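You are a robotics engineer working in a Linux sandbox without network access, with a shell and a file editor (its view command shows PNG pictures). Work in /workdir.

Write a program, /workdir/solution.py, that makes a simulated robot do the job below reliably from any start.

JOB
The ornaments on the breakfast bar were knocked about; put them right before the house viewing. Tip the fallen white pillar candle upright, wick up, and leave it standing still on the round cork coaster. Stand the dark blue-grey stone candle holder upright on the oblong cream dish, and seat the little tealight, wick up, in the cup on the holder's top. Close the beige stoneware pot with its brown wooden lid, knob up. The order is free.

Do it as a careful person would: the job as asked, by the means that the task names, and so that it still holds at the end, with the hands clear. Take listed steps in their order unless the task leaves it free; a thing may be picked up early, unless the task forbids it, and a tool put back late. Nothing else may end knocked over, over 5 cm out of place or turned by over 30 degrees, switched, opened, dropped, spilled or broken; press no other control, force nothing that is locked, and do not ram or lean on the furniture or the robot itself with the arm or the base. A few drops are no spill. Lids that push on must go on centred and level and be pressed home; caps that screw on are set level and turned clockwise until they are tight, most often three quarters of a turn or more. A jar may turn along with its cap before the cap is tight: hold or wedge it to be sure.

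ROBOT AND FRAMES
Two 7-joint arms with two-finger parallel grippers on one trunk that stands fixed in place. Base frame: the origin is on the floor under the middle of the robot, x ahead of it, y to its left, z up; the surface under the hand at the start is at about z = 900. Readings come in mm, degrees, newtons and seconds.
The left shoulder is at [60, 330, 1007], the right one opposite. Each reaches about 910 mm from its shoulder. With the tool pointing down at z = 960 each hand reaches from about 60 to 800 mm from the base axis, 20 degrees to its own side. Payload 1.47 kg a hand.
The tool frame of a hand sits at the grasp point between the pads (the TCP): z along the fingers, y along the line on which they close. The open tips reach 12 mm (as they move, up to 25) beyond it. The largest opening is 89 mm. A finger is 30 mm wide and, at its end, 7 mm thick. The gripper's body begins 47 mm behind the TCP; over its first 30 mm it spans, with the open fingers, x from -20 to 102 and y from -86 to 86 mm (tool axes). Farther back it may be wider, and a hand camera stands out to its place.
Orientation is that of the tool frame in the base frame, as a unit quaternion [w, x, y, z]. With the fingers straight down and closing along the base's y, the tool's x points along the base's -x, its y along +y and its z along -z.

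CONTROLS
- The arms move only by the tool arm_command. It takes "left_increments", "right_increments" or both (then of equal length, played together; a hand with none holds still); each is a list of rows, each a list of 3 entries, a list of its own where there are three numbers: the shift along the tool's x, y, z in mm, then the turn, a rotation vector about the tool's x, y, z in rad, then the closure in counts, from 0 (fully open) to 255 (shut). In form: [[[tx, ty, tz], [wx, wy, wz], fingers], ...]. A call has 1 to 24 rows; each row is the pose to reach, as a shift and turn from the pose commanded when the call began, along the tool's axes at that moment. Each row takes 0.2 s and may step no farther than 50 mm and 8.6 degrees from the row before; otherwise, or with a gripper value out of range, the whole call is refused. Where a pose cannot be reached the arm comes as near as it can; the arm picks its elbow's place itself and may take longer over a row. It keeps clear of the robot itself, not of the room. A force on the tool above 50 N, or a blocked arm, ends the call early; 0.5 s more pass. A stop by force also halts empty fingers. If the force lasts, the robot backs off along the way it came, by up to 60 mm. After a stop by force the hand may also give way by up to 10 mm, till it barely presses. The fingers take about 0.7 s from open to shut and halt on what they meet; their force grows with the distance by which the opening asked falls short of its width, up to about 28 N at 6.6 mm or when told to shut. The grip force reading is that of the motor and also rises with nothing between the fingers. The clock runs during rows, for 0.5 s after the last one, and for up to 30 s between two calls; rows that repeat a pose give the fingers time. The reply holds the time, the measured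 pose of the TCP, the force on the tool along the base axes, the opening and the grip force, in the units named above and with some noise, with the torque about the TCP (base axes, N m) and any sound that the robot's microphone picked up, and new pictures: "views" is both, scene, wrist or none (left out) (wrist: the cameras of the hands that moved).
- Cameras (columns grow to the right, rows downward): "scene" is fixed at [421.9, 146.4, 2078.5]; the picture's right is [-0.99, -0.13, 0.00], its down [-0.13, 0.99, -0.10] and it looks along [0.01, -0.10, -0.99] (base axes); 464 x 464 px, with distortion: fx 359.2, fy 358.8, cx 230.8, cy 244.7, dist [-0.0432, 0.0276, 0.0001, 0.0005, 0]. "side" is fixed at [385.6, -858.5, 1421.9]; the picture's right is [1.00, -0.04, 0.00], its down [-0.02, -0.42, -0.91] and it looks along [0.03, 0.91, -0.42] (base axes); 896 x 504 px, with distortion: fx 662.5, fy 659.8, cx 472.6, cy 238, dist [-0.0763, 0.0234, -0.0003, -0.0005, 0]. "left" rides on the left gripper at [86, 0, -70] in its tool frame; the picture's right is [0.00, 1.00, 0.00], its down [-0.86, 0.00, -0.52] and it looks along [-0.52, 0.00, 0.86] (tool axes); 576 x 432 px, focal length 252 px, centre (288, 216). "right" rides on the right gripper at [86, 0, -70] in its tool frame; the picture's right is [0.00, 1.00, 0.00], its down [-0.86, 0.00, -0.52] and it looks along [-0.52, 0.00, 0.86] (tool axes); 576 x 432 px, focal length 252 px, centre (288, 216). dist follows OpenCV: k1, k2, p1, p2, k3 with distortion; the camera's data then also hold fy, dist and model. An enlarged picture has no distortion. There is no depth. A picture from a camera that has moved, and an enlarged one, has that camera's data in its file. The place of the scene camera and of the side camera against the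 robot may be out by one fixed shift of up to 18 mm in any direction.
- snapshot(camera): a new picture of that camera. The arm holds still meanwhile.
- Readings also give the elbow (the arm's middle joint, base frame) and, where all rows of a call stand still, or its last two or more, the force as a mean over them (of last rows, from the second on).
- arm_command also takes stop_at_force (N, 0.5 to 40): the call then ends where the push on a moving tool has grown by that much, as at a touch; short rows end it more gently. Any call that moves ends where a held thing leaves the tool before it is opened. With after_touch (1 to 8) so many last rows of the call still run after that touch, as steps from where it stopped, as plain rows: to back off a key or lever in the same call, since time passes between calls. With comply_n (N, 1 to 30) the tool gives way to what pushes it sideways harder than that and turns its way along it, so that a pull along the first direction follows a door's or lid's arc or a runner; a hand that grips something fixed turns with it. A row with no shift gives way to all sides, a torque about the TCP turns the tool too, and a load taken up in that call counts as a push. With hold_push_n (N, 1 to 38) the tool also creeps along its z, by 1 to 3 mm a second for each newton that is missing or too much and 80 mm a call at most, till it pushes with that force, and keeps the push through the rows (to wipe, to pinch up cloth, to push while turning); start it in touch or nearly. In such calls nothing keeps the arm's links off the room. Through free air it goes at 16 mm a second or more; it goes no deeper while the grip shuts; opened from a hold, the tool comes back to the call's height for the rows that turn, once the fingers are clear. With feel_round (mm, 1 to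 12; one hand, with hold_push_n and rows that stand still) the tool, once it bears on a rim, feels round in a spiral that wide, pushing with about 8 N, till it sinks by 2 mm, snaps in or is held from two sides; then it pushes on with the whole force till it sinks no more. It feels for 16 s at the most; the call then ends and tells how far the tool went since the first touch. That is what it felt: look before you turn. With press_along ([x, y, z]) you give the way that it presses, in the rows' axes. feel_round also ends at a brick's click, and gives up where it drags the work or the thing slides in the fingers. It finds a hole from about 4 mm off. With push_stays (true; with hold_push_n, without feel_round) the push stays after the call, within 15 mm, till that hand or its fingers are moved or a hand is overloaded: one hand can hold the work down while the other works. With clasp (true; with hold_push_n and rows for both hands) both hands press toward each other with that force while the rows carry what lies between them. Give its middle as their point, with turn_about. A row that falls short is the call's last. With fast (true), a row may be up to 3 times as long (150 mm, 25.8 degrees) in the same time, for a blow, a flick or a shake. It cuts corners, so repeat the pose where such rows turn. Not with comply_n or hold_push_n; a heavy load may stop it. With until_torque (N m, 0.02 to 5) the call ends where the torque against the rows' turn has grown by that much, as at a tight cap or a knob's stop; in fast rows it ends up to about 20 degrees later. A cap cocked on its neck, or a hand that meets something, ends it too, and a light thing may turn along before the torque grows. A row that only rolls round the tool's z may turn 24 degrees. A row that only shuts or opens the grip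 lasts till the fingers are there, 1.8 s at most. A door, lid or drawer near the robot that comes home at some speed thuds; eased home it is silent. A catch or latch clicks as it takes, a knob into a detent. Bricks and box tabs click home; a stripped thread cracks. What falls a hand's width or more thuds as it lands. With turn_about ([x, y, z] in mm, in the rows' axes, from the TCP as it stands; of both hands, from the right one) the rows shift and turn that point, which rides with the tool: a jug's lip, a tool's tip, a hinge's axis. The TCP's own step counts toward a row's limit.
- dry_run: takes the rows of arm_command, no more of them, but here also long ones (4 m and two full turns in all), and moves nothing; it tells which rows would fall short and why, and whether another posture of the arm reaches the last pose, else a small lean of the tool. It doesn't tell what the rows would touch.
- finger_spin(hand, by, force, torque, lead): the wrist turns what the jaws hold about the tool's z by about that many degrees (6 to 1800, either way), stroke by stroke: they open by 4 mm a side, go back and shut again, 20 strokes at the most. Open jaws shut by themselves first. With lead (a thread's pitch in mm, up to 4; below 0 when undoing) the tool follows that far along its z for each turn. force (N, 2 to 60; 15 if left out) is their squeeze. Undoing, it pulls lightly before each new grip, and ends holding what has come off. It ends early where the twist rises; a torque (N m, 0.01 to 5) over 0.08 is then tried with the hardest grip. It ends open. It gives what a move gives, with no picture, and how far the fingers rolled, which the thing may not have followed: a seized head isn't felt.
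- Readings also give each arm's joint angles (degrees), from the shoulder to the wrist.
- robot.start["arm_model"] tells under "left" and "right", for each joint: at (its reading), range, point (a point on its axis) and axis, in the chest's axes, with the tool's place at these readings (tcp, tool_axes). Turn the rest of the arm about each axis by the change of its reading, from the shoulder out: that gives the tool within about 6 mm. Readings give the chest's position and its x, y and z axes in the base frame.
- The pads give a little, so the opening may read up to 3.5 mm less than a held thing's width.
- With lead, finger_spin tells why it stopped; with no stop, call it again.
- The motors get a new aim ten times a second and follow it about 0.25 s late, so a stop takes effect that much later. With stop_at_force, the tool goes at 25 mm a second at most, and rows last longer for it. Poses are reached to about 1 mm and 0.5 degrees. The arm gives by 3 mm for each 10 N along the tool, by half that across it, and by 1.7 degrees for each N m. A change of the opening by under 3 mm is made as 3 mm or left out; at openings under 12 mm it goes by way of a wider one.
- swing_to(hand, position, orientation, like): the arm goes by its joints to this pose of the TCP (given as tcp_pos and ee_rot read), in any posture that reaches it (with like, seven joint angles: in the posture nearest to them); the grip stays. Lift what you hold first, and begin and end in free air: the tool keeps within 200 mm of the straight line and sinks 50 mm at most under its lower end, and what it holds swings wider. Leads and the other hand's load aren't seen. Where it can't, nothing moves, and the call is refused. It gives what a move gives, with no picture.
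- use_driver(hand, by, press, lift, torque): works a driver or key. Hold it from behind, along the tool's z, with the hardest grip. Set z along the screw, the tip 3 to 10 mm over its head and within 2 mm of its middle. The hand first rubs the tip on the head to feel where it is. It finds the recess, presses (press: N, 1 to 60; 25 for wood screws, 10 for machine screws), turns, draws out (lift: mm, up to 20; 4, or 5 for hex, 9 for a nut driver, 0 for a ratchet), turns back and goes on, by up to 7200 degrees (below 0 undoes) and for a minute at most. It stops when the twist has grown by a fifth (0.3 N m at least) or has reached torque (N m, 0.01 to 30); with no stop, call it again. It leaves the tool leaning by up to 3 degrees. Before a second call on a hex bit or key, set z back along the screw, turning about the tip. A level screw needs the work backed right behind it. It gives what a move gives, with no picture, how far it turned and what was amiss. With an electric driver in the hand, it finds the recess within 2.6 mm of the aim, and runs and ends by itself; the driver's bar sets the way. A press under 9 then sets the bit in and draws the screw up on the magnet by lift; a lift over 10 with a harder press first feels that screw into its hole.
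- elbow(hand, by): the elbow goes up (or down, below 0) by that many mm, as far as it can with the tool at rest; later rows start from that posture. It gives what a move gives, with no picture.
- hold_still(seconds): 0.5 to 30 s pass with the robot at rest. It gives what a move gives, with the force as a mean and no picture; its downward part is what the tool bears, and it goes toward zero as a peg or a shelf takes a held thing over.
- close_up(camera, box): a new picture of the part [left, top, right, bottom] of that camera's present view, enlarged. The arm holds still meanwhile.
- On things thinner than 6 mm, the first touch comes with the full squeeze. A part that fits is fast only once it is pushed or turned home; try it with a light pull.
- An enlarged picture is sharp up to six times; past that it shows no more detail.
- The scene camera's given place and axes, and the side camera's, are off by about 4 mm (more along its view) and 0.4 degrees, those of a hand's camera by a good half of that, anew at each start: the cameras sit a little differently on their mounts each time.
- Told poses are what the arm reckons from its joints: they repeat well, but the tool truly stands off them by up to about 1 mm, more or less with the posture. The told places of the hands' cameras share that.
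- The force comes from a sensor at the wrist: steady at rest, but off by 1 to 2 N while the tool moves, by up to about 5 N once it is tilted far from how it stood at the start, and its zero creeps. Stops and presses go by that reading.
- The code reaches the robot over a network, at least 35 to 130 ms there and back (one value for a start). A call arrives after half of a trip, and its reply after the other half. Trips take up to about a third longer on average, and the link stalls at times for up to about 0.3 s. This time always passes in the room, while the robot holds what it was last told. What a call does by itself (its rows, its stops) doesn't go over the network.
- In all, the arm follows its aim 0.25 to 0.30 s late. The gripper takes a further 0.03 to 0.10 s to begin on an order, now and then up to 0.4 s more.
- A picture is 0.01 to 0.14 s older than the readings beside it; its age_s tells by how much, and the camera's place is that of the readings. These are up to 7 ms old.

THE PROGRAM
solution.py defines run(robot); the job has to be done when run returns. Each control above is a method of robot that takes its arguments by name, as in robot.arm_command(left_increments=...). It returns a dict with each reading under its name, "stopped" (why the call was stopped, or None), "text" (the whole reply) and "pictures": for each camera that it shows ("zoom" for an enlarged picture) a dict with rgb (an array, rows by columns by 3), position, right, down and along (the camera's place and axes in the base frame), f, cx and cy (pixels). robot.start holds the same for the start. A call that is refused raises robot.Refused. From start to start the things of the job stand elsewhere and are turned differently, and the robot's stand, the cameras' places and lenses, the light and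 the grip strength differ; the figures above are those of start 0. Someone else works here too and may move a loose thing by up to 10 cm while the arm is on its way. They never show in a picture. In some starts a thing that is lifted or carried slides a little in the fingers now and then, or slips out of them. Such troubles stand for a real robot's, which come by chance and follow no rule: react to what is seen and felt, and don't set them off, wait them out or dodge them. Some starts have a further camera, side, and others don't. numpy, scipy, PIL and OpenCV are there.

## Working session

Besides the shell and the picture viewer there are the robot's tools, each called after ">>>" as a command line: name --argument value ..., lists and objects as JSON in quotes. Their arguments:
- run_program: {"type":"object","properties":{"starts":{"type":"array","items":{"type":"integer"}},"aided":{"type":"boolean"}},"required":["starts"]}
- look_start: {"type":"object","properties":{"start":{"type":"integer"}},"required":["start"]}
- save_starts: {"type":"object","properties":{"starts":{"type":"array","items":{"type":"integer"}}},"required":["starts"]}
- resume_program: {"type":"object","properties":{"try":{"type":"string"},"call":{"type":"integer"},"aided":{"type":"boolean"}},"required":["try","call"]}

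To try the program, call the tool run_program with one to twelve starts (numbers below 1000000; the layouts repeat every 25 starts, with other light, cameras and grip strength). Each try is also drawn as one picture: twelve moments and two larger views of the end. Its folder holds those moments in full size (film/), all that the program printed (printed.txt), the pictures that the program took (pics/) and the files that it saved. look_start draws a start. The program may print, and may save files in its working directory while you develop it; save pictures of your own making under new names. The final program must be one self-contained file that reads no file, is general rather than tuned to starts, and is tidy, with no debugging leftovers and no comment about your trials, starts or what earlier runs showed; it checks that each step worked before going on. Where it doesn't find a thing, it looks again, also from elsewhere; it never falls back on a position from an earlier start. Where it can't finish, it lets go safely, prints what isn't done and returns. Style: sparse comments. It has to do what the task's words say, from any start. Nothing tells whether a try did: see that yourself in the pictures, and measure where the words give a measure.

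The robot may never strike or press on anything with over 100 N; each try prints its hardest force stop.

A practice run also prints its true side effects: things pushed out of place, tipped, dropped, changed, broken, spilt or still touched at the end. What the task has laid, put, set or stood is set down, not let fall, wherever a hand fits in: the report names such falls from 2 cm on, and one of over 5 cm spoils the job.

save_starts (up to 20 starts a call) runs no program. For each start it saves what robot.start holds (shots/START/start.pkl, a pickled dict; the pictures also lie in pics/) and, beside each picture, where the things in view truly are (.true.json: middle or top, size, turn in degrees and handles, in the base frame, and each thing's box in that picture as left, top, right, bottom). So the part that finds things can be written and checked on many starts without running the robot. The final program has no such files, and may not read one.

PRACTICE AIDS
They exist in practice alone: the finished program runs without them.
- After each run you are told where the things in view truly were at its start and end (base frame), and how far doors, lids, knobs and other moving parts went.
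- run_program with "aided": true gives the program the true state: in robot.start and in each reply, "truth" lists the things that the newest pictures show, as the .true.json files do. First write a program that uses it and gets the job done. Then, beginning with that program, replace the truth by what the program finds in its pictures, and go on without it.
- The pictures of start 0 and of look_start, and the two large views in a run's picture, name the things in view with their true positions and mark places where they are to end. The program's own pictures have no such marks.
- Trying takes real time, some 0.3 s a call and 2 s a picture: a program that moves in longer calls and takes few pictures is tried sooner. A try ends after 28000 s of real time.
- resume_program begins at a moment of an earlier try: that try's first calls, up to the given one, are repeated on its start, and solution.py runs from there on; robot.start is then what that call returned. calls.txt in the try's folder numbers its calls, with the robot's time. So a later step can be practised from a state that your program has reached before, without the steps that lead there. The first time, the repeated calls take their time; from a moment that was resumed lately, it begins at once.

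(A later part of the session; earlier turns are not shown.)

```bash
cd /workdir && ls src tools dev runs && cat src/a_kin.py src/b_world.py
```

```text
dev:
aided.py
ba.pkl
ba.py
base0.py
e1.py
e2.py
e3.py
job1.py
job2.py
job3.py
m1.png
m2.png
m3.png
o1.txt
o2.txt
t1.py
t10.py
t11.py
t2.py
t3.py
t4.py
t5.py
t6.py
t7.py
t8.py
t9.py

runs:
003_start0
004_start0
005_start0
006_start0
007_start1
007_start2
007_start3
007_start4
007_start5
007_start6
007_start7
007_start8
008_start3
009_start10
009_start11
009_start12
009_start13
009_start14
009_start15
009_start16
009_start17
009_start18
009_start19
009_start20
009_start9
010_start0
010_start10
010_start11
010_start3
011_start3

src:
a_kin.py
b_world.py
c_plan.py
c_see.py
d_hand.py

tools:
cams.py
data.py
lab.py
mont.py
pic.py
tab.py
trouble.py
from dataclasses import dataclass, field, replace
from itertools import product

import cv2
import numpy as np
from scipy import ndimage
from scipy.spatial.transform import Rotation

TABLE = 900.0
UP = np.array([0.0, 0.0, 1.0])
FLAT = np.array([1.0, 1.0, 0.0])
WIDE_OPEN = 88.8


def norm(v):
    return np.linalg.norm(v, axis=-1)


def unit(v):
    v = np.asarray(v, float)
    return v / (norm(v)[..., None] + 1e-12)


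def scaled(amount, v):
    return np.asarray(amount, float)[..., None] * v


def rot(v):
    v = np.asarray(v, float)
    return Rotation.from_rotvec(v.reshape(-1, 3)).as_matrix().reshape(v.shape + (3,))


def rotvec(R):
    return Rotation.from_matrix(R.reshape(-1, 3, 3)).as_rotvec().reshape(R.shape[:-1])


def apply(R, v):
    return np.einsum("...ij,...j->...i", R, v)


def inverse(R):
    return np.swapaxes(R, -1, -2)


def heading(yaw):
    return np.stack([np.cos(yaw), np.sin(yaw), np.zeros_like(yaw, float)], -1)


def bearing(v):
    return np.arctan2(v[..., 1], v[..., 0])


def aim(yaw, tilt):
    """Tool axes with the camera on the side of yaw and the fingers tilted that way."""
    return rot(scaled(yaw, UP)) @ rot(scaled(tilt, [0, -1, 0])) @ np.diag([1.0, -1, -1])


def righting(axis):
    """The rotation vector that stands this axis upright."""
    return scaled(np.arccos(np.clip(axis @ UP, -1, 1)), unit(np.cross(axis, UP) + [1e-9, 0, 0]))


def fingertip(opening):
    """How far the tips reach beyond the TCP: they swing on 55 mm links."""
    return np.sqrt(55.0 ** 2 - (opening / 2 - 8.9) ** 2) - 30.0


class Kinematics:
    def __init__(self, model, chest):
        self.at = np.radians(model["at"])
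        self.low, self.high = np.radians(model["range"]).T
        self.point = np.array(model["point"]) + chest
        self.axis = unit(model["axis"])
        self.tcp = np.array(model["tcp"]) + chest
        self.tool = Rotation.from_matrix(np.array(model["tool_axes"]).T).as_matrix()
        self.shoulder = self.point[0]

    def forward(self, q):
        R, t = np.tile(np.eye(3), (len(q), 1, 1)), np.zeros((len(q), 3))
        turns = rot(scaled(q - self.at, self.axis))
        points, axes = [], []
        for i in range(7):
            points.append(R @ self.point[i] + t)
            axes.append(R @ self.axis[i])
            R = R @ turns[:, i]
            t = points[i] - R @ self.point[i]
        return np.stack(points, 1), np.stack(axes, 1), R @ self.tcp + t, R @ self.tool

    def follow(self, q, p, R, rounds):
        """Least joint motion to the poses, as the arm does it; also gives the miss in mm."""
        for _ in range(rounds):
            points, axes, here, facing = self.forward(q)
            error = np.hstack([(p - here) / 250, rotvec(R @ inverse(facing))])
            J = np.concatenate([np.cross(axes, here[:, None] - points) / 250, axes], 2)
            step = apply(J, np.linalg.solve(inverse(J) @ J + 1e-3 * np.eye(6), error[..., None])[..., 0])
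            step /= np.maximum(1, np.abs(step).max(1, keepdims=True) / 0.5)
            q = np.clip(q + step, self.low, self.high)
        return q, 250 * norm(error)

    def postures(self, p, R, swivel):
        """Elbow-up postures for the poses, with the elbow swung aside by about swivel."""
        q = np.tile(np.radians([0.0, 0, 0, 100, 0, 60, 0]), (len(p), 1))
        q[:, 0] = bearing(p - 200 * R[:, :, 2] - self.shoulder) * self.axis[0, 2] + swivel
        q[:, 2] = -swivel
        _, axes, _, facing = self.forward(q)
        roll = (rotvec(R @ inverse(facing)) * axes[:, 6]).sum(1)
        q[:, 6] = np.clip(roll, self.low[6], self.high[6])
        return self.follow(q, p, R, 14)

    def strain(self, q, elbow):
        room = np.degrees(np.minimum(q - self.low, self.high - q))
        room[:, 3] = np.minimum(room[:, 3], np.degrees(q[:, 3]) - 22)
        inward = (self.shoulder[1] - elbow[:, 1]) * np.sign(self.shoulder[1])
        return (4 * np.exp(-room / 7).sum(1) + np.exp((self.shoulder[2] + 40 - elbow[:, 2]) / 50)
                + np.exp((inward - 260) / 30))


class Part:
    """A convex body from rings of (radius, height, how plainly the ring shows as a crease)."""

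    def __init__(self, sides, profile, stretch=(0, 0, 0), shift=(0, 0, 0), turn=0):
        radius, height, crease = np.array(profile, float).T
        around = heading(np.radians((np.arange(sides) + 0.5) * 360 / sides + turn))
        rings = scaled(radius[:, None] / np.cos(np.pi / sides), around) + scaled(height[:, None], UP)
        rings += np.sign(around) * stretch + shift
        across, upward = np.roll(rings, -1, 1) - rings, np.diff(rings, axis=0)
        walls, cap = unit(np.cross(across[:-1], upward)), np.tile(UP, (1, sides, 1))
        faces = np.concatenate([-cap, walls, cap])
        starts, spans, one, other = (np.concatenate(pair).reshape(-1, 3) for pair in (
            (rings, rings[:-1]), (across, upward), (faces[:-1], np.roll(walls, 1, 1)), (faces[1:], walls)))
        counts = np.ceil(norm(spans) / (norm(np.ptp(rings, axis=(0, 1))) / 24)).astype(int)
        edge = np.repeat(np.arange(len(spans)), counts)
        along = np.concatenate([(np.arange(n) + 0.5) / n for n in counts])
        self.corners = rings.reshape(-1, 3)
        self.points = starts[edge] + scaled(along, spans[edge])
        self.spans = spans[edge] / counts[edge, None]
        self.normals = np.stack([one[edge], other[edge]])
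        self.crease = np.r_[np.repeat(crease, sides), np.zeros(upward.size // 3)][edge]

    def showing(self, eye):
        """How plainly each edge point shows from there."""
        one, other = (self.normals * (eye - self.points)).sum(-1) > 0
        return np.where(one != other, 1.0, one * self.crease)


PARTS = {
    "candle": [Part(48, [(34, 0, 0.5), (34, 114.5, 0.3)])],
    "coaster": [Part(32, [(49.7, 0, 0), (49.7, 4, 0)])],
    "holder": [Part(6, [(33.1, 0, 0), (33.1, 44, 0), (27, 62, 0)], turn=22),
               Part(8, [(20, 62, 0), (25.9, 69, 0), (29.4, 80, 0), (31.9, 100, 0), (31.5, 111, 0), (27.8, 121, 0.2),
                        (23.9, 124, 0), (19.6, 124, 1)])],
    "dish": [Part(32, [(20, 0, 0), (32.5, 12, 0), (32.5, 14, 0)], stretch=(62.5, 27.5, 0))],
    "tealight": [Part(32, [(18.5, 0, 0), (18.9, 15.3, 1)])],
    "lid": [Part(24, [(41.3, 5.3, 0), (41.3, 14, 0.2)]), Part(16, [(6, 16.5, 0), (9.2, 25, 0), (5.9, 32, 0.3)])],
    "pot": [Part(32, [(39.2, 0, 0), (39.8, 73, 0.7), (35.5, 73, 0.7)])],
}
# Each thing's bulk as discs (radius, from, to) along its axis, measured from its foot.
DISCS = {
    "candle": [(34, 0, 117)],
    "coaster": [(50, 0, 6)],
    "holder": [(38, 0, 62), (33, 62, 124)],
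    "dish": [(64, 0, 16)],
    "tealight": [(19, 0, 17)],
    "lid": [(42, 0, 16.5), (9.5, 16.5, 32)],
    "pot": [(40, 0, 75)],
}
# Where each thing belongs, and how high above that one's foot its own foot then is.
GOALS = {"candle": ("coaster", 6.0), "lid": ("pot", 70.0), "holder": ("dish", 6.0), "tealight": ("holder", 107.0)}


@dataclass
class Thing:
    name: str
    foot: np.ndarray
    R: np.ndarray

    @property
    def parts(self):
        return PARTS[self.name]

    @property
    def axis(self):
        return self.R[:, 2]

    @property
    def height(self):
        return self.parts[-1].corners[:, 2].max()

    @property
    def middle(self):
        return self.at(self.height / 2)

    @property
    def top(self):
        return max(self.placed(part.corners)[:, 2].max() for part in self.parts)

    @property
    def upright(self):
        return self.axis[2] > 0.9

    def at(self, height):
        return self.foot + scaled(height, self.axis)

    def placed(self, points):
        return self.foot + points @ self.R.T

    def moved(self, shift, turn=np.eye(3), pivot=None):
        pivot = self.middle if pivot is None else pivot
        return replace(self, foot=pivot + turn @ (self.foot - pivot) + shift, R=turn @ self.R)

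    def distance(self, points):
        x, y, along = np.moveaxis((points - self.foot) @ self.R, -1, 0)
        across = np.hypot(np.maximum(np.abs(x) - 37, 0) if self.name == "dish" else x, y)
        gaps = []
        for radius, low, high in DISCS[self.name]:
            out, over = across - radius, np.maximum(low - along, along - high)
            gaps.append(np.hypot(np.maximum(out, 0), np.maximum(over, 0)) + np.minimum(np.maximum(out, over), 0))
        return np.min(gaps, 0)

    def spheres(self):
        rows = []
        for radius, low, high in DISCS[self.name]:
            size = min(radius, high - low, 16) / 2
            ring = heading(np.arange(8) * np.pi / 4) @ self.R.T * (radius - size)
            for level in np.linspace(low + size, high - size, 1 + int((high - low) // 35)):
                rows += [[*point, size, 5] for point in self.at(level) + ring]
        return np.array(rows)


def tool_spheres(opening):
    """The hand as rows of x, y, z, radius and the gap that counts as near."""
    h, tip = opening / 2, fingertip(opening)
    half = [(x, h + 3.5, tip - 3.5, 3.5, 1.5) for x in (-11.5, 0, 11.5)]
    half += [(x, h + 6.5, tip - 18, 6.5, 1.5) for x in (-9, 9)]
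    half += [(0, h + 14, tip - 40, 14, 2), (0, h + 28, tip - 62, 12, 4), (0, h + 30, tip - 80, 12, 4),
             (0, 28, -69, 22, 2), (0, 22, -100, 30, 5), (0, 14, -135, 38, 8)]
    middle = [(0, 0, -69, 22, 2), (0, 0, -185, 45, 10), (0, 0, -250, 50, 12), (-45, 0, -86, 21, 5),
              (-45, 0, -108, 21, 5), (88, 0, -78, 22, 5), (55, 0, -108, 12, 5)]
    return np.array(half + [(x, -y, *rest) for x, y, *rest in half] + middle, float)


def arm_spheres(points, axes):
    wrist, forearm = points[:, 5], points[:, 3] - points[:, 5]
    centres = [wrist + 40 * axes[:, 5], wrist - 40 * axes[:, 5]] + [wrist + k * forearm for k in (0.25, 0.5, 0.75, 1)]
    return np.stack(centres, 1), np.array([[50, 12]] * 2 + [[62, 15]] * 4, float)


class World:
    def __init__(self):
        self.things = {}
        self.clutter = lambda points: np.full(points.shape[:-1], 500.0)

    def nearness(self, centres, sizes, skip=(), table=True):
        """About 1 where a sphere touches something, toward 0 where all are well clear."""
        gap = self.clutter(centres)
        if table:
            gap = np.minimum(gap, centres[..., 2] - TABLE)
        for name, thing in self.things.items():
            if name not in skip:
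                gap = np.minimum(gap, thing.distance(centres))
        depth = (sizes[..., 0] - gap) / sizes[..., 1]
        return np.where(depth > 0, 1 + depth, np.exp(np.minimum(depth, 0))).max(-1)
```

```bash
cd /workdir && cat src/c_see.py
```

```text
CAMERA_PLACE = np.array([86.0, 0.0, -70.7])
CAMERA_AXES = rot([0, -np.arcsin(0.517), 0]) @ np.array([[0, -1.0, 0], [1, 0, 0], [0, 0, 1]])
# The outline of an open finger as its camera sees it, in tool axes.
FINGER_OUTLINE = np.array([(15.4, 51.6, -4), (15.4, 51.6, 11.1), (15.4, 46.1, 11.1), (14.4, 44.4, 11.5),
                           (-14.4, 44.4, 11.5), (-14.4, 44.4, -16)])
# Least and greatest tones of each thing, against those of the bar.
TONES = {
    "candle": [(0.1, -0.15, -0.29), (0.8, -0.04, -0.13)],
    "coaster": [(-0.2, -0.02, 0.0), (0.45, 0.11, 0.13)],
    "holder": [(-0.6, -0.15, -0.35), (-0.1, -0.06, -0.23)],
    "dish": [(0.25, -0.14, -0.22), (0.75, -0.06, -0.08)],
    "tealight": [(0.1, -0.16, -0.29), (0.8, -0.04, -0.12)],
    "lid": [(-0.5, 0.06, -0.12), (0.2, 0.24, 0.11)],
    "pot": [(-0.55, -0.03, -0.05), (0.25, 0.12, 0.14)],
}
WORK_AREA = np.array([(220.0, -560.0), (860.0, 640.0)])


def sample(image, pixels):
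    """The image at pixels given as complex numbers, column + i row."""
    where = np.zeros((pixels.size // 256 + 1, 256), np.complex64)
    where.ravel()[:pixels.size] = pixels.ravel()
    found = cv2.remap(image, where[..., None].view(np.float32), None, cv2.INTER_LINEAR)
    return found.reshape(where.size, -1)[:pixels.size].reshape(pixels.shape + image.shape[2:])


def blur(image, sigma):
    return cv2.GaussianBlur(image, (0, 0), sigma)


def tones(rgb):
    """Brightness, red over green and green over blue, all as logarithms."""
    mix = np.array([[1 / 3, 1 / 3, 1 / 3], [1, -1, 0], [0, 1, -1]], np.float32)
    return cv2.transform(np.log(rgb.astype(np.float32) + 20), mix)


def crisp_edges(tone):
    """Crisp edges as vectors up to 1 long, at twice the angle of their normal."""
    smooth = np.dstack([blur(tone[..., 0], 0.8), 2 * blur(tone[..., 1:], 1.3)])
    slope = cv2.Scharr(smooth, -1, 1, 0) + 1j * cv2.Scharr(smooth, -1, 0, 1)
    doubled = ((slope / 32) ** 2).sum(-1)
    strength, normal = np.sqrt(np.abs(doubled)), np.exp(0.5j * np.angle(doubled))
    rows, columns = np.indices(strength.shape)
    beside = sum(sample(strength, columns + 1j * rows + step * normal) for step in (-2, 2)) / 2
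    ridge = np.maximum(strength - beside, 0)
    ridge /= cv2.dilate(ridge, np.ones((5, 5))) + 0.003 + 5 * np.mean(ridge[ridge < 0.02])
    ridge[[0, 1, 2, -3, -2, -1]] = ridge[:, [0, 1, 2, -3, -2, -1]] = 0
    return np.dstack([(ridge * normal ** 2).real, (ridge * normal ** 2).imag]).astype(np.float32)


def hand_hulls(opening):
    """Convex hulls of what a hand's camera sees of that hand."""
    h, tip = opening / 2, fingertip(opening)
    finger = [(h - 1, tip + 1), (h + 9, tip + 1), (h + 13, tip - 16), (h + 13, tip - 55), (h - 2, tip - 55)]
    links = [(h, tip - 39), (h + 17, tip - 39), (h + 48, tip - 80), (h - 10, tip - 60)]
    hulls = [[(x, side * y, z) for x in (-17, 17) for y, z in hull] for hull in (finger, links) for side in (-1, 1)]
    return [np.array(hull) for hull in hulls + [list(product((-20, 19), (-45, 45), (-46, -62)))]]


class View:
    """A hand camera's picture, taken at tool pose (p, R)."""

    def __init__(self, picture, p, R, mount, opening):
        self.eye, self.axes = p + R @ mount, R @ CAMERA_AXES
        self.f, self.centre = picture["f"], picture["cx"] - 0.5 + 1j * (picture["cy"] - 0.5)
        self.tone = tones(picture["rgb"])
        self.edges = crisp_edges(self.tone)
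        self.bar_tone, self.cache = None, {}
        self.free = np.ones(self.tone.shape[:2], np.float32)
        for hull in hand_hulls(opening):
            self.paint(self.free, p + hull @ R.T, 0)

    def project(self, points):
        x, y, z = np.moveaxis((points - self.eye) @ self.axes, -1, 0)
        return self.centre + self.f * (x + 1j * y) / np.maximum(z, 5)

    def paint(self, image, corners, value):
        pixels = self.project(corners)
        outline = cv2.convexHull(np.c_[pixels.real, pixels.imag].round().astype(np.int32))
        cv2.fillConvexPoly(image, outline, float(value))
        cv2.polylines(image, [outline], True, float(value), 4)

    def distance_to(self, thing, part):
        return norm(thing.placed(part.corners.mean(0)) - self.eye)

    def depths(self, things):
        """For each pixel, how far off the nearest part is that covers it."""
        depth = self.free * 9999
        parts = [(self.distance_to(thing, part), thing.placed(part.corners)) for thing in things for part in thing.parts]
        for distance, corners in sorted(parts, key=lambda pair: -pair[0]):
            if ((corners - self.eye) @ self.axes[:, 2]).min() > 5:
                self.paint(depth, corners, distance)
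        return depth * self.free

    def outline(self, thing, others=None):
        """The thing's edge points, their normals in the picture, their lengths and which are in sight."""
        depth = None if others is None else self.depths([thing, *others])
        rows = []
        for part in thing.parts:
            weight = part.showing((self.eye - thing.foot) @ thing.R)
            points, spans = thing.placed(part.points[weight > 0]), part.spans[weight > 0] @ thing.R.T
            pixels = self.project(points)
            run = self.project(points + spans) - pixels + 1e-9
            seen = np.ones(len(points)) if depth is None else sample(depth, pixels) > self.distance_to(thing, part) - 1
            length = weight[weight > 0] * np.abs(run) * norm(points - self.eye) / self.f
            rows.append((points, 1j * run / np.abs(run), length, seen))
        return [np.concatenate(column) for column in zip(*rows)]

    def response(self, pixels, normals, spread=0):
        """How well edges run through the pixels, give or take spread pixels."""
        spread = round(2 * spread) / 2
        if spread not in self.cache:
            self.cache[spread] = blur(self.edges, spread) * np.hypot(1, 1.2 * spread) if spread else self.edges
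        found = sample(self.cache[spread], pixels)
        return found[..., 0] * (normals ** 2).real + found[..., 1] * (normals ** 2).imag

    def likeness(self, name, points):
        """How well the colour seen at the points suits the named thing."""
        if name not in self.cache:
            tone = blur(self.tone, 1.5) - self.bar_tone
            excess = (tone - np.clip(tone, *TONES[name])) / (0.15, 0.045, 0.06)
            self.cache[name] = (np.exp(-(excess ** 2).sum(-1)) * self.free).astype(np.float32)
        return sample(self.cache[name], self.project(points))

    def shows(self, points):
        return sample(self.free, self.project(points))


def fit(thing, views, slack, reach, others=(), axes=np.eye(3), pivot=None):
    """Draws the thing's outline onto edges up to reach mm away; slack is its freedom to shift and turn."""
    state = np.zeros(6)
    pivot = thing.middle if pivot is None else pivot
    shifts, turns = np.split(np.kron(np.eye(2), axes) * slack, 2)
    posed = thing
    for shrink in np.r_[np.geomspace(1, 0.12, 7), 0, 0]:
        A, b = np.eye(6), -state
        for view in views:
            points, normals, length, seen = view.outline(posed, others)
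            scale = view.f / norm(posed.middle - view.eye)
            width = max(shrink * reach * scale / 1.5, 1.1)
            steps = np.linspace(-2.5, 2.5, 2 * int(3 * width) + 1) * width
            pixels = view.project(points)
            pull = np.maximum(view.response(pixels[:, None] + steps * normals[:, None], normals[:, None]), 0) ** 2
            pull *= np.exp(-0.5 * (steps / width) ** 2)
            total = pull.sum(1)
            weight = seen * length * total / (total + 0.3) / (width ** 2 * 6)
            nudges = shifts.T[:, None] + np.cross(turns.T[:, None], points - pivot - shifts @ state)
            J = ((view.project(points + 1e-3 * nudges) - pixels) * normals.conj()).real * 1e3
            A = A + J * weight @ J.T
            b = b + J @ (weight * (pull @ steps) / (total + 1e-9))
        state = state + np.linalg.solve(A, b)
        posed = thing.moved(shifts @ state, rot(turns @ state), pivot)
    return posed


def rating(thing, views, others=()):
    """From 0 to 1, how well the pictures bear out the thing's outline and colour."""
    matched = coloured = sighted = 0
    for view in views:
        points, normals, length, seen = view.outline(thing, others)
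        share = seen * length / length.sum()
        near = view.project(points)[:, None] + np.linspace(-0.8, 0.8, 3) * normals[:, None]
        matched += share @ view.response(near, normals[:, None]).max(1)
        coloured += share @ view.likeness(thing.name, points + 0.25 * (thing.middle - points))
        sighted += share.sum()
    return matched / (sighted + 0.1) * min(1, 1.6 * coloured / (sighted + 1e-9))


def grid(low, high, step):
    xs, ys = (np.arange(a, b, step) for a, b in zip(low, high))
    return np.stack(np.meshgrid(xs, ys, [0.0], indexing="ij"), -1)[:, :, 0]


def rests(name):
    """The ways in which the named thing may stand or lie over the origin."""
    def posed(height, yaw, lean=0):
        thing = Thing(name, np.zeros(3), rot(UP * np.radians(yaw)) @ rot([0, np.radians(lean), 0]))
        return thing.moved(UP * (TABLE + height) - (thing.middle if lean else 0))

    yaws = {"dish": range(0, 180, 9), "holder": range(0, 180, 15)}.get(name, [0])
    poses = [posed(0, yaw) for yaw in yaws]
    if name == "candle":
        poses += [posed(34, yaw, 90) for yaw in range(0, 180, 12)] + [posed(47, yaw, 78) for yaw in range(0, 360, 12)]
    if name == "holder":
        poses += [posed(33, yaw, 90) for yaw in range(0, 360, 12)]
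    return poses


def scan(pose, views, depths, places, step):
    """A rough rating of the pose shifted to each of the places."""
    matched, coloured, sighted = np.zeros((3, len(places)))
    tiles = np.round(places / 140) @ [1, 100, 0]
    for tile, (view, depth) in product(np.unique(tiles), zip(views, depths)):
        inside = tiles == tile
        thing = pose.moved(places[inside].mean(0))
        points, normals, length, _ = (column[::2] for column in view.outline(thing))
        shifts, share = (places[inside] - places[inside].mean(0))[:, None], length / length.sum()
        pixels = view.project(points + shifts)
        seen = sample(depth, pixels) > norm(thing.middle + shifts - view.eye)
        spread = min(0.45 * step * view.f / norm(thing.middle - view.eye), 5)
        matched[inside] += (seen * np.minimum(view.response(pixels, normals, spread), 0.8)) @ share
        coloured[inside] += (seen * view.likeness(pose.name, points + 0.25 * (thing.middle - points) + shifts)) @ share
        sighted[inside] += seen @ share
    return matched / (sighted + 0.3) * np.minimum(1, 1.6 * coloured / (sighted + 1e-9))


def settle(thing, views, others, reach=8):
    """Fits a thing that rests where it is thought to be."""
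    if not thing.upright:
        return fit(thing, views, [10, 10, 5, 0.1, 0.1, 0.15], reach, others)
    if thing.name not in ("dish", "holder"):
        return fit(thing, views, [10, 10, 0.3, 0, 0, 0], reach, others)
    return fit(thing, views, [10, 10, 0.3, 0, 0, 0.15], reach, others)


def search(name, views, others, area=WORK_AREA):
    """The best rating and pose for the named thing within the area."""
    step = 4 if name == "tealight" else 6
    places = grid(*area, step).reshape(-1, 3)
    hits, suited, depths = [], {}, [view.depths(others) for view in views]
    for pose in rests(name):
        level = round(pose.middle[2])
        if level not in suited:
            probes = places[:, None] + UP * level + 0.4 * DISCS[name][0][0] * heading(np.arange(6) * np.pi / 3)
            colour = sum(view.likeness(name, probes) for view in views).sum(1)
            suited[level] = places[colour > (0.1 if name == "pot" else 0.35) * sum(view.shows(probes) for view in views).sum(1) + 0.5]
        marks = scan(pose, views, depths, suited[level], step)
        hits += [(marks[i], pose.moved(suited[level][i])) for i in np.argsort(-marks)[:40]]
    tries = []
    for _, hit in sorted(hits, key=lambda pair: -pair[0]):
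        if len(tries) < 6 and all(norm(hit.middle - other.middle) + 60 * norm(hit.R - other.R).max() > 14 for other in tries):
            tries.append(hit)
    fits = [settle(thing, views, others) for thing in tries]
    return sorted(((rating(thing, views, others), thing) for thing in fits), key=lambda pair: -pair[0])


def camera_mount(pictures):
    """Where a camera truly sits on its tool, told by the open fingers in its pictures, and how surely."""
    corners = np.stack([FINGER_OUTLINE, FINGER_OUTLINE * (1, -1, 1)])
    spans = np.repeat(np.diff(corners, axis=1), 10, 1)
    points = np.repeat(corners[:, :-1], 10, 1) + scaled(np.tile(np.linspace(0.1, 0.9, 10), 5), spans)
    points, spans = points.reshape(-1, 3), spans.reshape(-1, 3)
    views = [View(picture, np.zeros(3), np.eye(3), CAMERA_PLACE, WIDE_OPEN) for picture in pictures]
    run = views[0].project(points + spans) - views[0].project(points)
    normals, share = 1j * run / np.abs(run), np.sqrt(np.abs(run)) / np.sqrt(np.abs(run)).sum()
    best = np.zeros(3)
    for step, count, spread in ((1.2, 10, 1.5), (0.4, 5, 1), (0.12, 5, 0)):
        shifts = best + step * np.array(list(product(range(-count, count + 1), repeat=3)))
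        pixels = views[0].project(points - shifts[:, None])
        marks = np.mean([view.response(pixels, normals, spread) @ share for view in views], 0)
        best = shifts[marks.argmax()]
    return CAMERA_PLACE + best, marks.max()


def clutter(views, things):
    """A function for the distance to all else on the bar: what no picture sees past to the bare top."""
    step = 10.0
    cells = grid(*(WORK_AREA + [(-20, -100), (100, 200)]), step)[:, :, None] + scaled(TABLE + np.arange(30, 400, step), UP)
    bare, foreign = np.zeros((2, *cells.shape[:-1]), bool)
    for view in views:
        tone = blur(view.tone, 1.5) - view.bar_tone
        plain = (tone[..., 2] > -0.11) & (tone[..., 0] > -0.75)
        plain = cv2.morphologyEx(plain.astype(np.uint8), cv2.MORPH_OPEN, np.ones((9, 9)))
        unexplained = cv2.erode((view.depths(things) > 9000).astype(np.uint8), np.ones((5, 5)))
        pixels = view.project(cells)
        bare |= sample(unexplained & plain, pixels) > 0
        foreign |= sample(unexplained & ~plain & 1, pixels) > 0
    solid = ndimage.binary_opening(np.logical_and.accumulate(~bare, 2) & foreign, np.ones((2, 2, 2)))
    solid &= solid[..., :4].any(2, keepdims=True)
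    return cells, solid


def in_grip(thing, view, p, R):
    """The best rating and pose of a held thing, which may have slid and swung between the pads."""
    long = thing.height > 60
    slack = [5, 0.5, 5, 0.012, 0.2 if long else 0.06, 0.012]
    pads = p + R[:, 2] * 5
    tries = [thing.moved(-UP * slide, rot(R[:, 1] * np.radians(swing)), pads)
             for slide in (0, 5, 10) for swing in ((0, -12, 12, -25, 25, -38, 38) if long else (0,))]
    fits = [fit(start, [view], slack, 5, (), R, pads) for start in tries]
    return max(((rating(posed, [view]), posed) for posed in fits), key=lambda pair: pair[0])
```

```bash
cd /workdir && cat src/c_plan.py src/d_hand.py
```

```text
@dataclass
class Style:
    """How a thing is held: widths, the point on its axis, and how far up the pads that lies."""
    width: float
    opening: float
    levels: tuple
    inset: float
    tilts: dict
    withdraw: float = 0.0


STANDING = {
    "tealight": Style(38, 54, (9.5,), 0, {0: 0, 8: 0.5, -8: 0.5, 16: 1.2, -16: 1.2, 24: 2.5, -24: 2.5}),
    "lid": Style(18, 36, (19.5,), 0, {0: 0, 9: 0.4, -9: 0.4, 17: 1.2, -17: 1.2}),
    "holder": Style(65, 82, (102,), 10, {35: 0.1, 45: 0, 55: 0, 65: 0.2}, withdraw=90),
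    "candle": Style(68, 88, (92,), 12, {0: 0, 25: 0, 45: 0.1, 60: 0.2}),
}
LYING = {
    "candle": Style(68, 88, (76, 85), 12, {18: 0.5, 25: 0.15, 32: 0, 40: 0, 48: 0.1}),
}
STAND_OFF = 70.0
MARGINS = (22.0, 55.0, 95.0, 150.0)


def style_of(thing):
    return (STANDING if thing.upright else LYING)[thing.name]


def grasps(thing):
    """Candidate tool poses on the thing, and how awkward each is."""
    style, rows = style_of(thing), []
    if thing.upright:
        count = 8 if thing.name == "holder" else 24
        turns = [(thing.yaw + k * 2 * np.pi / count, 1, 0) for k in range(count)]
    else:
        slope = np.arcsin(thing.axis[2])
        turns = [(bearing(thing.axis), -1, slope), (bearing(-thing.axis), 1, -slope)]
    for (yaw, sign, slope), (tilt, effort), level in product(turns, style.tilts.items(), style.levels):
        R = aim(yaw, sign * np.radians(tilt) + slope)
        low_corner = 0 if style.inset else np.clip(tilt * 0.8, -7, 7)
        p = thing.at(level) + (style.inset - fingertip(style.width)) * R[:, 2] + low_corner * R[:, 0]
        rows.append((p, R, effort))
    return [np.array(column) for column in zip(*rows)]


class Route:
    """Ways to carry a thing from tool poses (p, R) to a spot: low, but over whatever stands between."""

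    def __init__(self, world, thing, spot, p, R, turn, margin, withdraw):
        self.thing, self.R, self.turn, self.margin = thing, R, turn, margin
        self.others = [other for other in world.things.values() if other.name != thing.name]
        self.offset = p - thing.middle
        self.start = np.broadcast_to(thing.middle, p.shape)
        self.clear = self.start - withdraw * unit(R[..., 2] * FLAT)
        self.end = np.broadcast_to(spot + UP * thing.height / 2, p.shape)

    def stage(self, middle, progress):
        Q = rot(scaled(self.turn * progress, UP)) @ rot(righting(self.thing.axis) * progress)
        return middle + apply(Q, self.offset), Q @ self.R, middle, Q

    def above(self, place, progress):
        sweep = norm(self.thing.spheres()[:, :2] - self.thing.middle[:2]).max() + 40
        level = TABLE + self.margin
        for other in self.others:
            gap = other.distance(place * FLAT + UP * other.middle[2]) - sweep
            level = np.maximum(level, other.top + 20 - 1.5 * np.maximum(gap, 0))
        return self.stage(place * FLAT + scaled(level + self.thing.height / 2, UP), progress)

    def lift(self):
        return [self.above(self.start, 0), self.above(self.clear, 0)]

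    def travel(self):
        count = int(max(8, np.max(norm(self.end - self.clear)) / 35))
        return [self.above(self.clear + (self.end - self.clear) * k, k) for k in np.arange(1, count + 1) / count]

    def landing(self):
        return self.stage(self.end, 1)


class Planner:
    def __init__(self, world, arm):
        self.world, self.arm = world, arm

    def risk(self, q, opening, skip=(), fingers=True):
        points, axes, p, R = self.arm.forward(q)
        tool = tool_spheres(opening)
        if not fingers:
            tool = tool[tool[:, 2] < fingertip(opening) - 10]
        hand = self.world.nearness(p[:, None] + tool[:, :3] @ inverse(R), tool[:, 3:], skip)
        links = self.world.nearness(*arm_spheres(points, axes))
        return 5 * np.maximum(hand, links) + self.arm.strain(q, points[:, 3])

    def step(self, q, p, R, *context, **options):
        moved, miss = self.arm.follow(q, p, R, 4)
        jump = np.maximum(np.abs(moved - q).max(1) - 0.6, 0)
        return moved, self.risk(moved, *context, **options) + np.maximum(miss - 2, 0) + 5 * jump

    def reach(self, p, R, opening):
        """Postures for tool poses: which pose each is for, its joints and its cost."""
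        swivels = np.radians([-50, -15, 20])
        which = np.repeat(np.arange(len(p)), len(swivels))
        q, miss = self.arm.postures(p[which], R[which], np.tile(swivels, len(p)))
        return which, q, self.risk(q, opening) + np.maximum(miss - 2, 0)

    def carry(self, thing, spot, onto, q, p, R, width, withdraw):
        """The cheapest route for each grasp: its cost, turn and margin."""
        turns, margins = np.array(list(product(np.radians(np.arange(-180, 181, 22.5)), MARGINS))).T
        n, m = len(q), len(turns)
        q, p, R = (np.repeat(a, m, 0) for a in (q, p, R))
        turns, margins = np.tile(turns, n), np.tile(margins, n)
        route = Route(self.world, thing, spot, p, R, turns, margins, withdraw)
        load = thing.spheres()
        cost = np.zeros(len(q))
        for index, (p, R, middle, Q) in enumerate(route.lift() + route.travel()):
            q, risk = self.step(q, p, R, width, [thing.name])
            if index:
                centres = middle[:, None] + (load[:, :3] - thing.middle) @ inverse(Q)
                risk += 5 * self.world.nearness(centres, load[:, 3:], [thing.name])
            cost = np.maximum(cost, risk)
        p, R = route.landing()[:2]
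        for back in (0, STAND_OFF):
            q, risk = self.step(q, p - back * R[..., 2], R, width + 12, [thing.name, onto], fingers=False)
            cost = np.maximum(cost, risk)
        cost += 0.08 * np.abs(turns) + margins / 150
        best = np.arange(n) * m + cost.reshape(n, m).argmin(1)
        return cost[best], turns[best], margins[best]

    def pick(self, thing, spot, onto):
        """The cheapest grasp that also gets the thing to the spot: cost, tool pose, stand-off posture."""
        style = style_of(thing)
        p, R, effort = grasps(thing)
        which, q, cost = self.reach(p, R, style.opening)
        p, R, effort = p[which], R[which], effort[which]
        back, risk = self.step(q, p - STAND_OFF * R[..., 2], R, style.opening)
        cost = np.maximum(cost, risk) + effort
        if cost.min() > 30:
            return cost.min(), None, None, None
        order = np.argsort(cost)
        order = order[cost[order] < cost.min() + 4]
        order = order[np.unique(np.round(np.linspace(0, 1, 14) ** 2 * (len(order) - 1)).astype(int))]
        total = cost[order] + self.carry(thing, spot, onto, q[order], p[order], R[order], style.width, style.withdraw)[0]
        best = order[total.argmin()]
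        return total.min(), p[best], R[best], back[best]


class Setback(Exception):
    pass


class Link:
    """The robot and its newest readings."""

    def __init__(self, robot):
        self.robot, self.readings = robot, dict(robot.start)

    def call(self, control, **arguments):
        try:
            reply = getattr(self.robot, control)(**arguments)
        except self.robot.Refused as refusal:
            raise Setback(f"{control} was refused: {refusal}")
        self.readings.update(reply)
        return reply


class Hand:
    def __init__(self, link, side, world):
        self.link, self.side, self.closure = link, side, 0
        self.arm = Kinematics(link.readings["arm_model"][side], link.readings["chest position"])
        self.planner = Planner(world, self.arm)

    def reading(self, name):
        return np.array(self.link.readings[f"{self.side}_{name}"], float)

    @property
    def p(self):
        return self.reading("tcp_pos")

    @property
    def R(self):
        return Rotation.from_quat(np.roll(self.reading("ee_rot"), -1)).as_matrix()

    @property
    def q(self):
        return np.radians(self.reading("joint angles"))

    @property
    def width(self):
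        return float(self.reading("grip_width"))

    def play(self, poses, **options):
        p, R = self.p, self.R
        rows = [[((a - p) @ R).tolist(), rotvec(R.T @ b).tolist(), self.closure] for a, b in poses]
        return self.link.call("arm_command", **{f"{self.side}_increments": rows}, **options)["stopped"]

    def move(self, poses, pace=36.0, **options):
        """Pass through tool poses, easing in and out; gives the reason if it was stopped."""
        places, axes = zip((self.p, self.R), *(pose[:2] for pose in poses))
        places, axes = np.array(places), np.array(axes)
        turns = rotvec(axes[1:] @ inverse(axes[:-1]))
        marks = np.r_[0, np.cumsum(np.maximum(norm(np.diff(places, axis=0)) / pace, norm(turns) / 0.125) + 1e-6)]
        count = int(np.ceil(marks[-1])) + 1
        speeds = np.r_[0.5, np.ones(count - 2), 0.5]
        at = np.cumsum(speeds) / speeds.sum() * marks[-1]
        legs = np.clip(np.searchsorted(marks, at) - 1, 0, len(turns) - 1)
        parts = (at - marks[legs]) / np.diff(marks)[legs]
        rows = [(places[i] + (places[i + 1] - places[i]) * k, rot(turns[i] * k) @ axes[i]) for i, k in zip(legs, parts)]
        rows.append(rows[-1])
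        size = int(np.ceil(len(rows) / np.ceil(len(rows) / 20)))
        for first in range(0, len(rows), size):
            stopped = self.play(rows[first:first + size], **options)
            if stopped:
                return stopped
        return None

    def go(self, poses, **options):
        stopped = self.move(poses, **options)
        if stopped:
            raise Setback(stopped)

    def fingers(self, opening):
        self.closure = int(np.clip(round((89.5 - opening) / 0.3535), 0, 255))
        return self.play([(self.p, self.R)] * 3)

    def swing(self, q):
        _, _, p, R = self.arm.forward(q[None])
        orientation = np.roll(Rotation.from_matrix(R[0]).as_quat(), 1)
        reply = self.link.call("swing_to", hand=self.side, position=p[0].tolist(),
                               orientation=orientation.tolist(), like=np.degrees(q).tolist())
        if reply["stopped"]:
            raise Setback(reply["stopped"])
```

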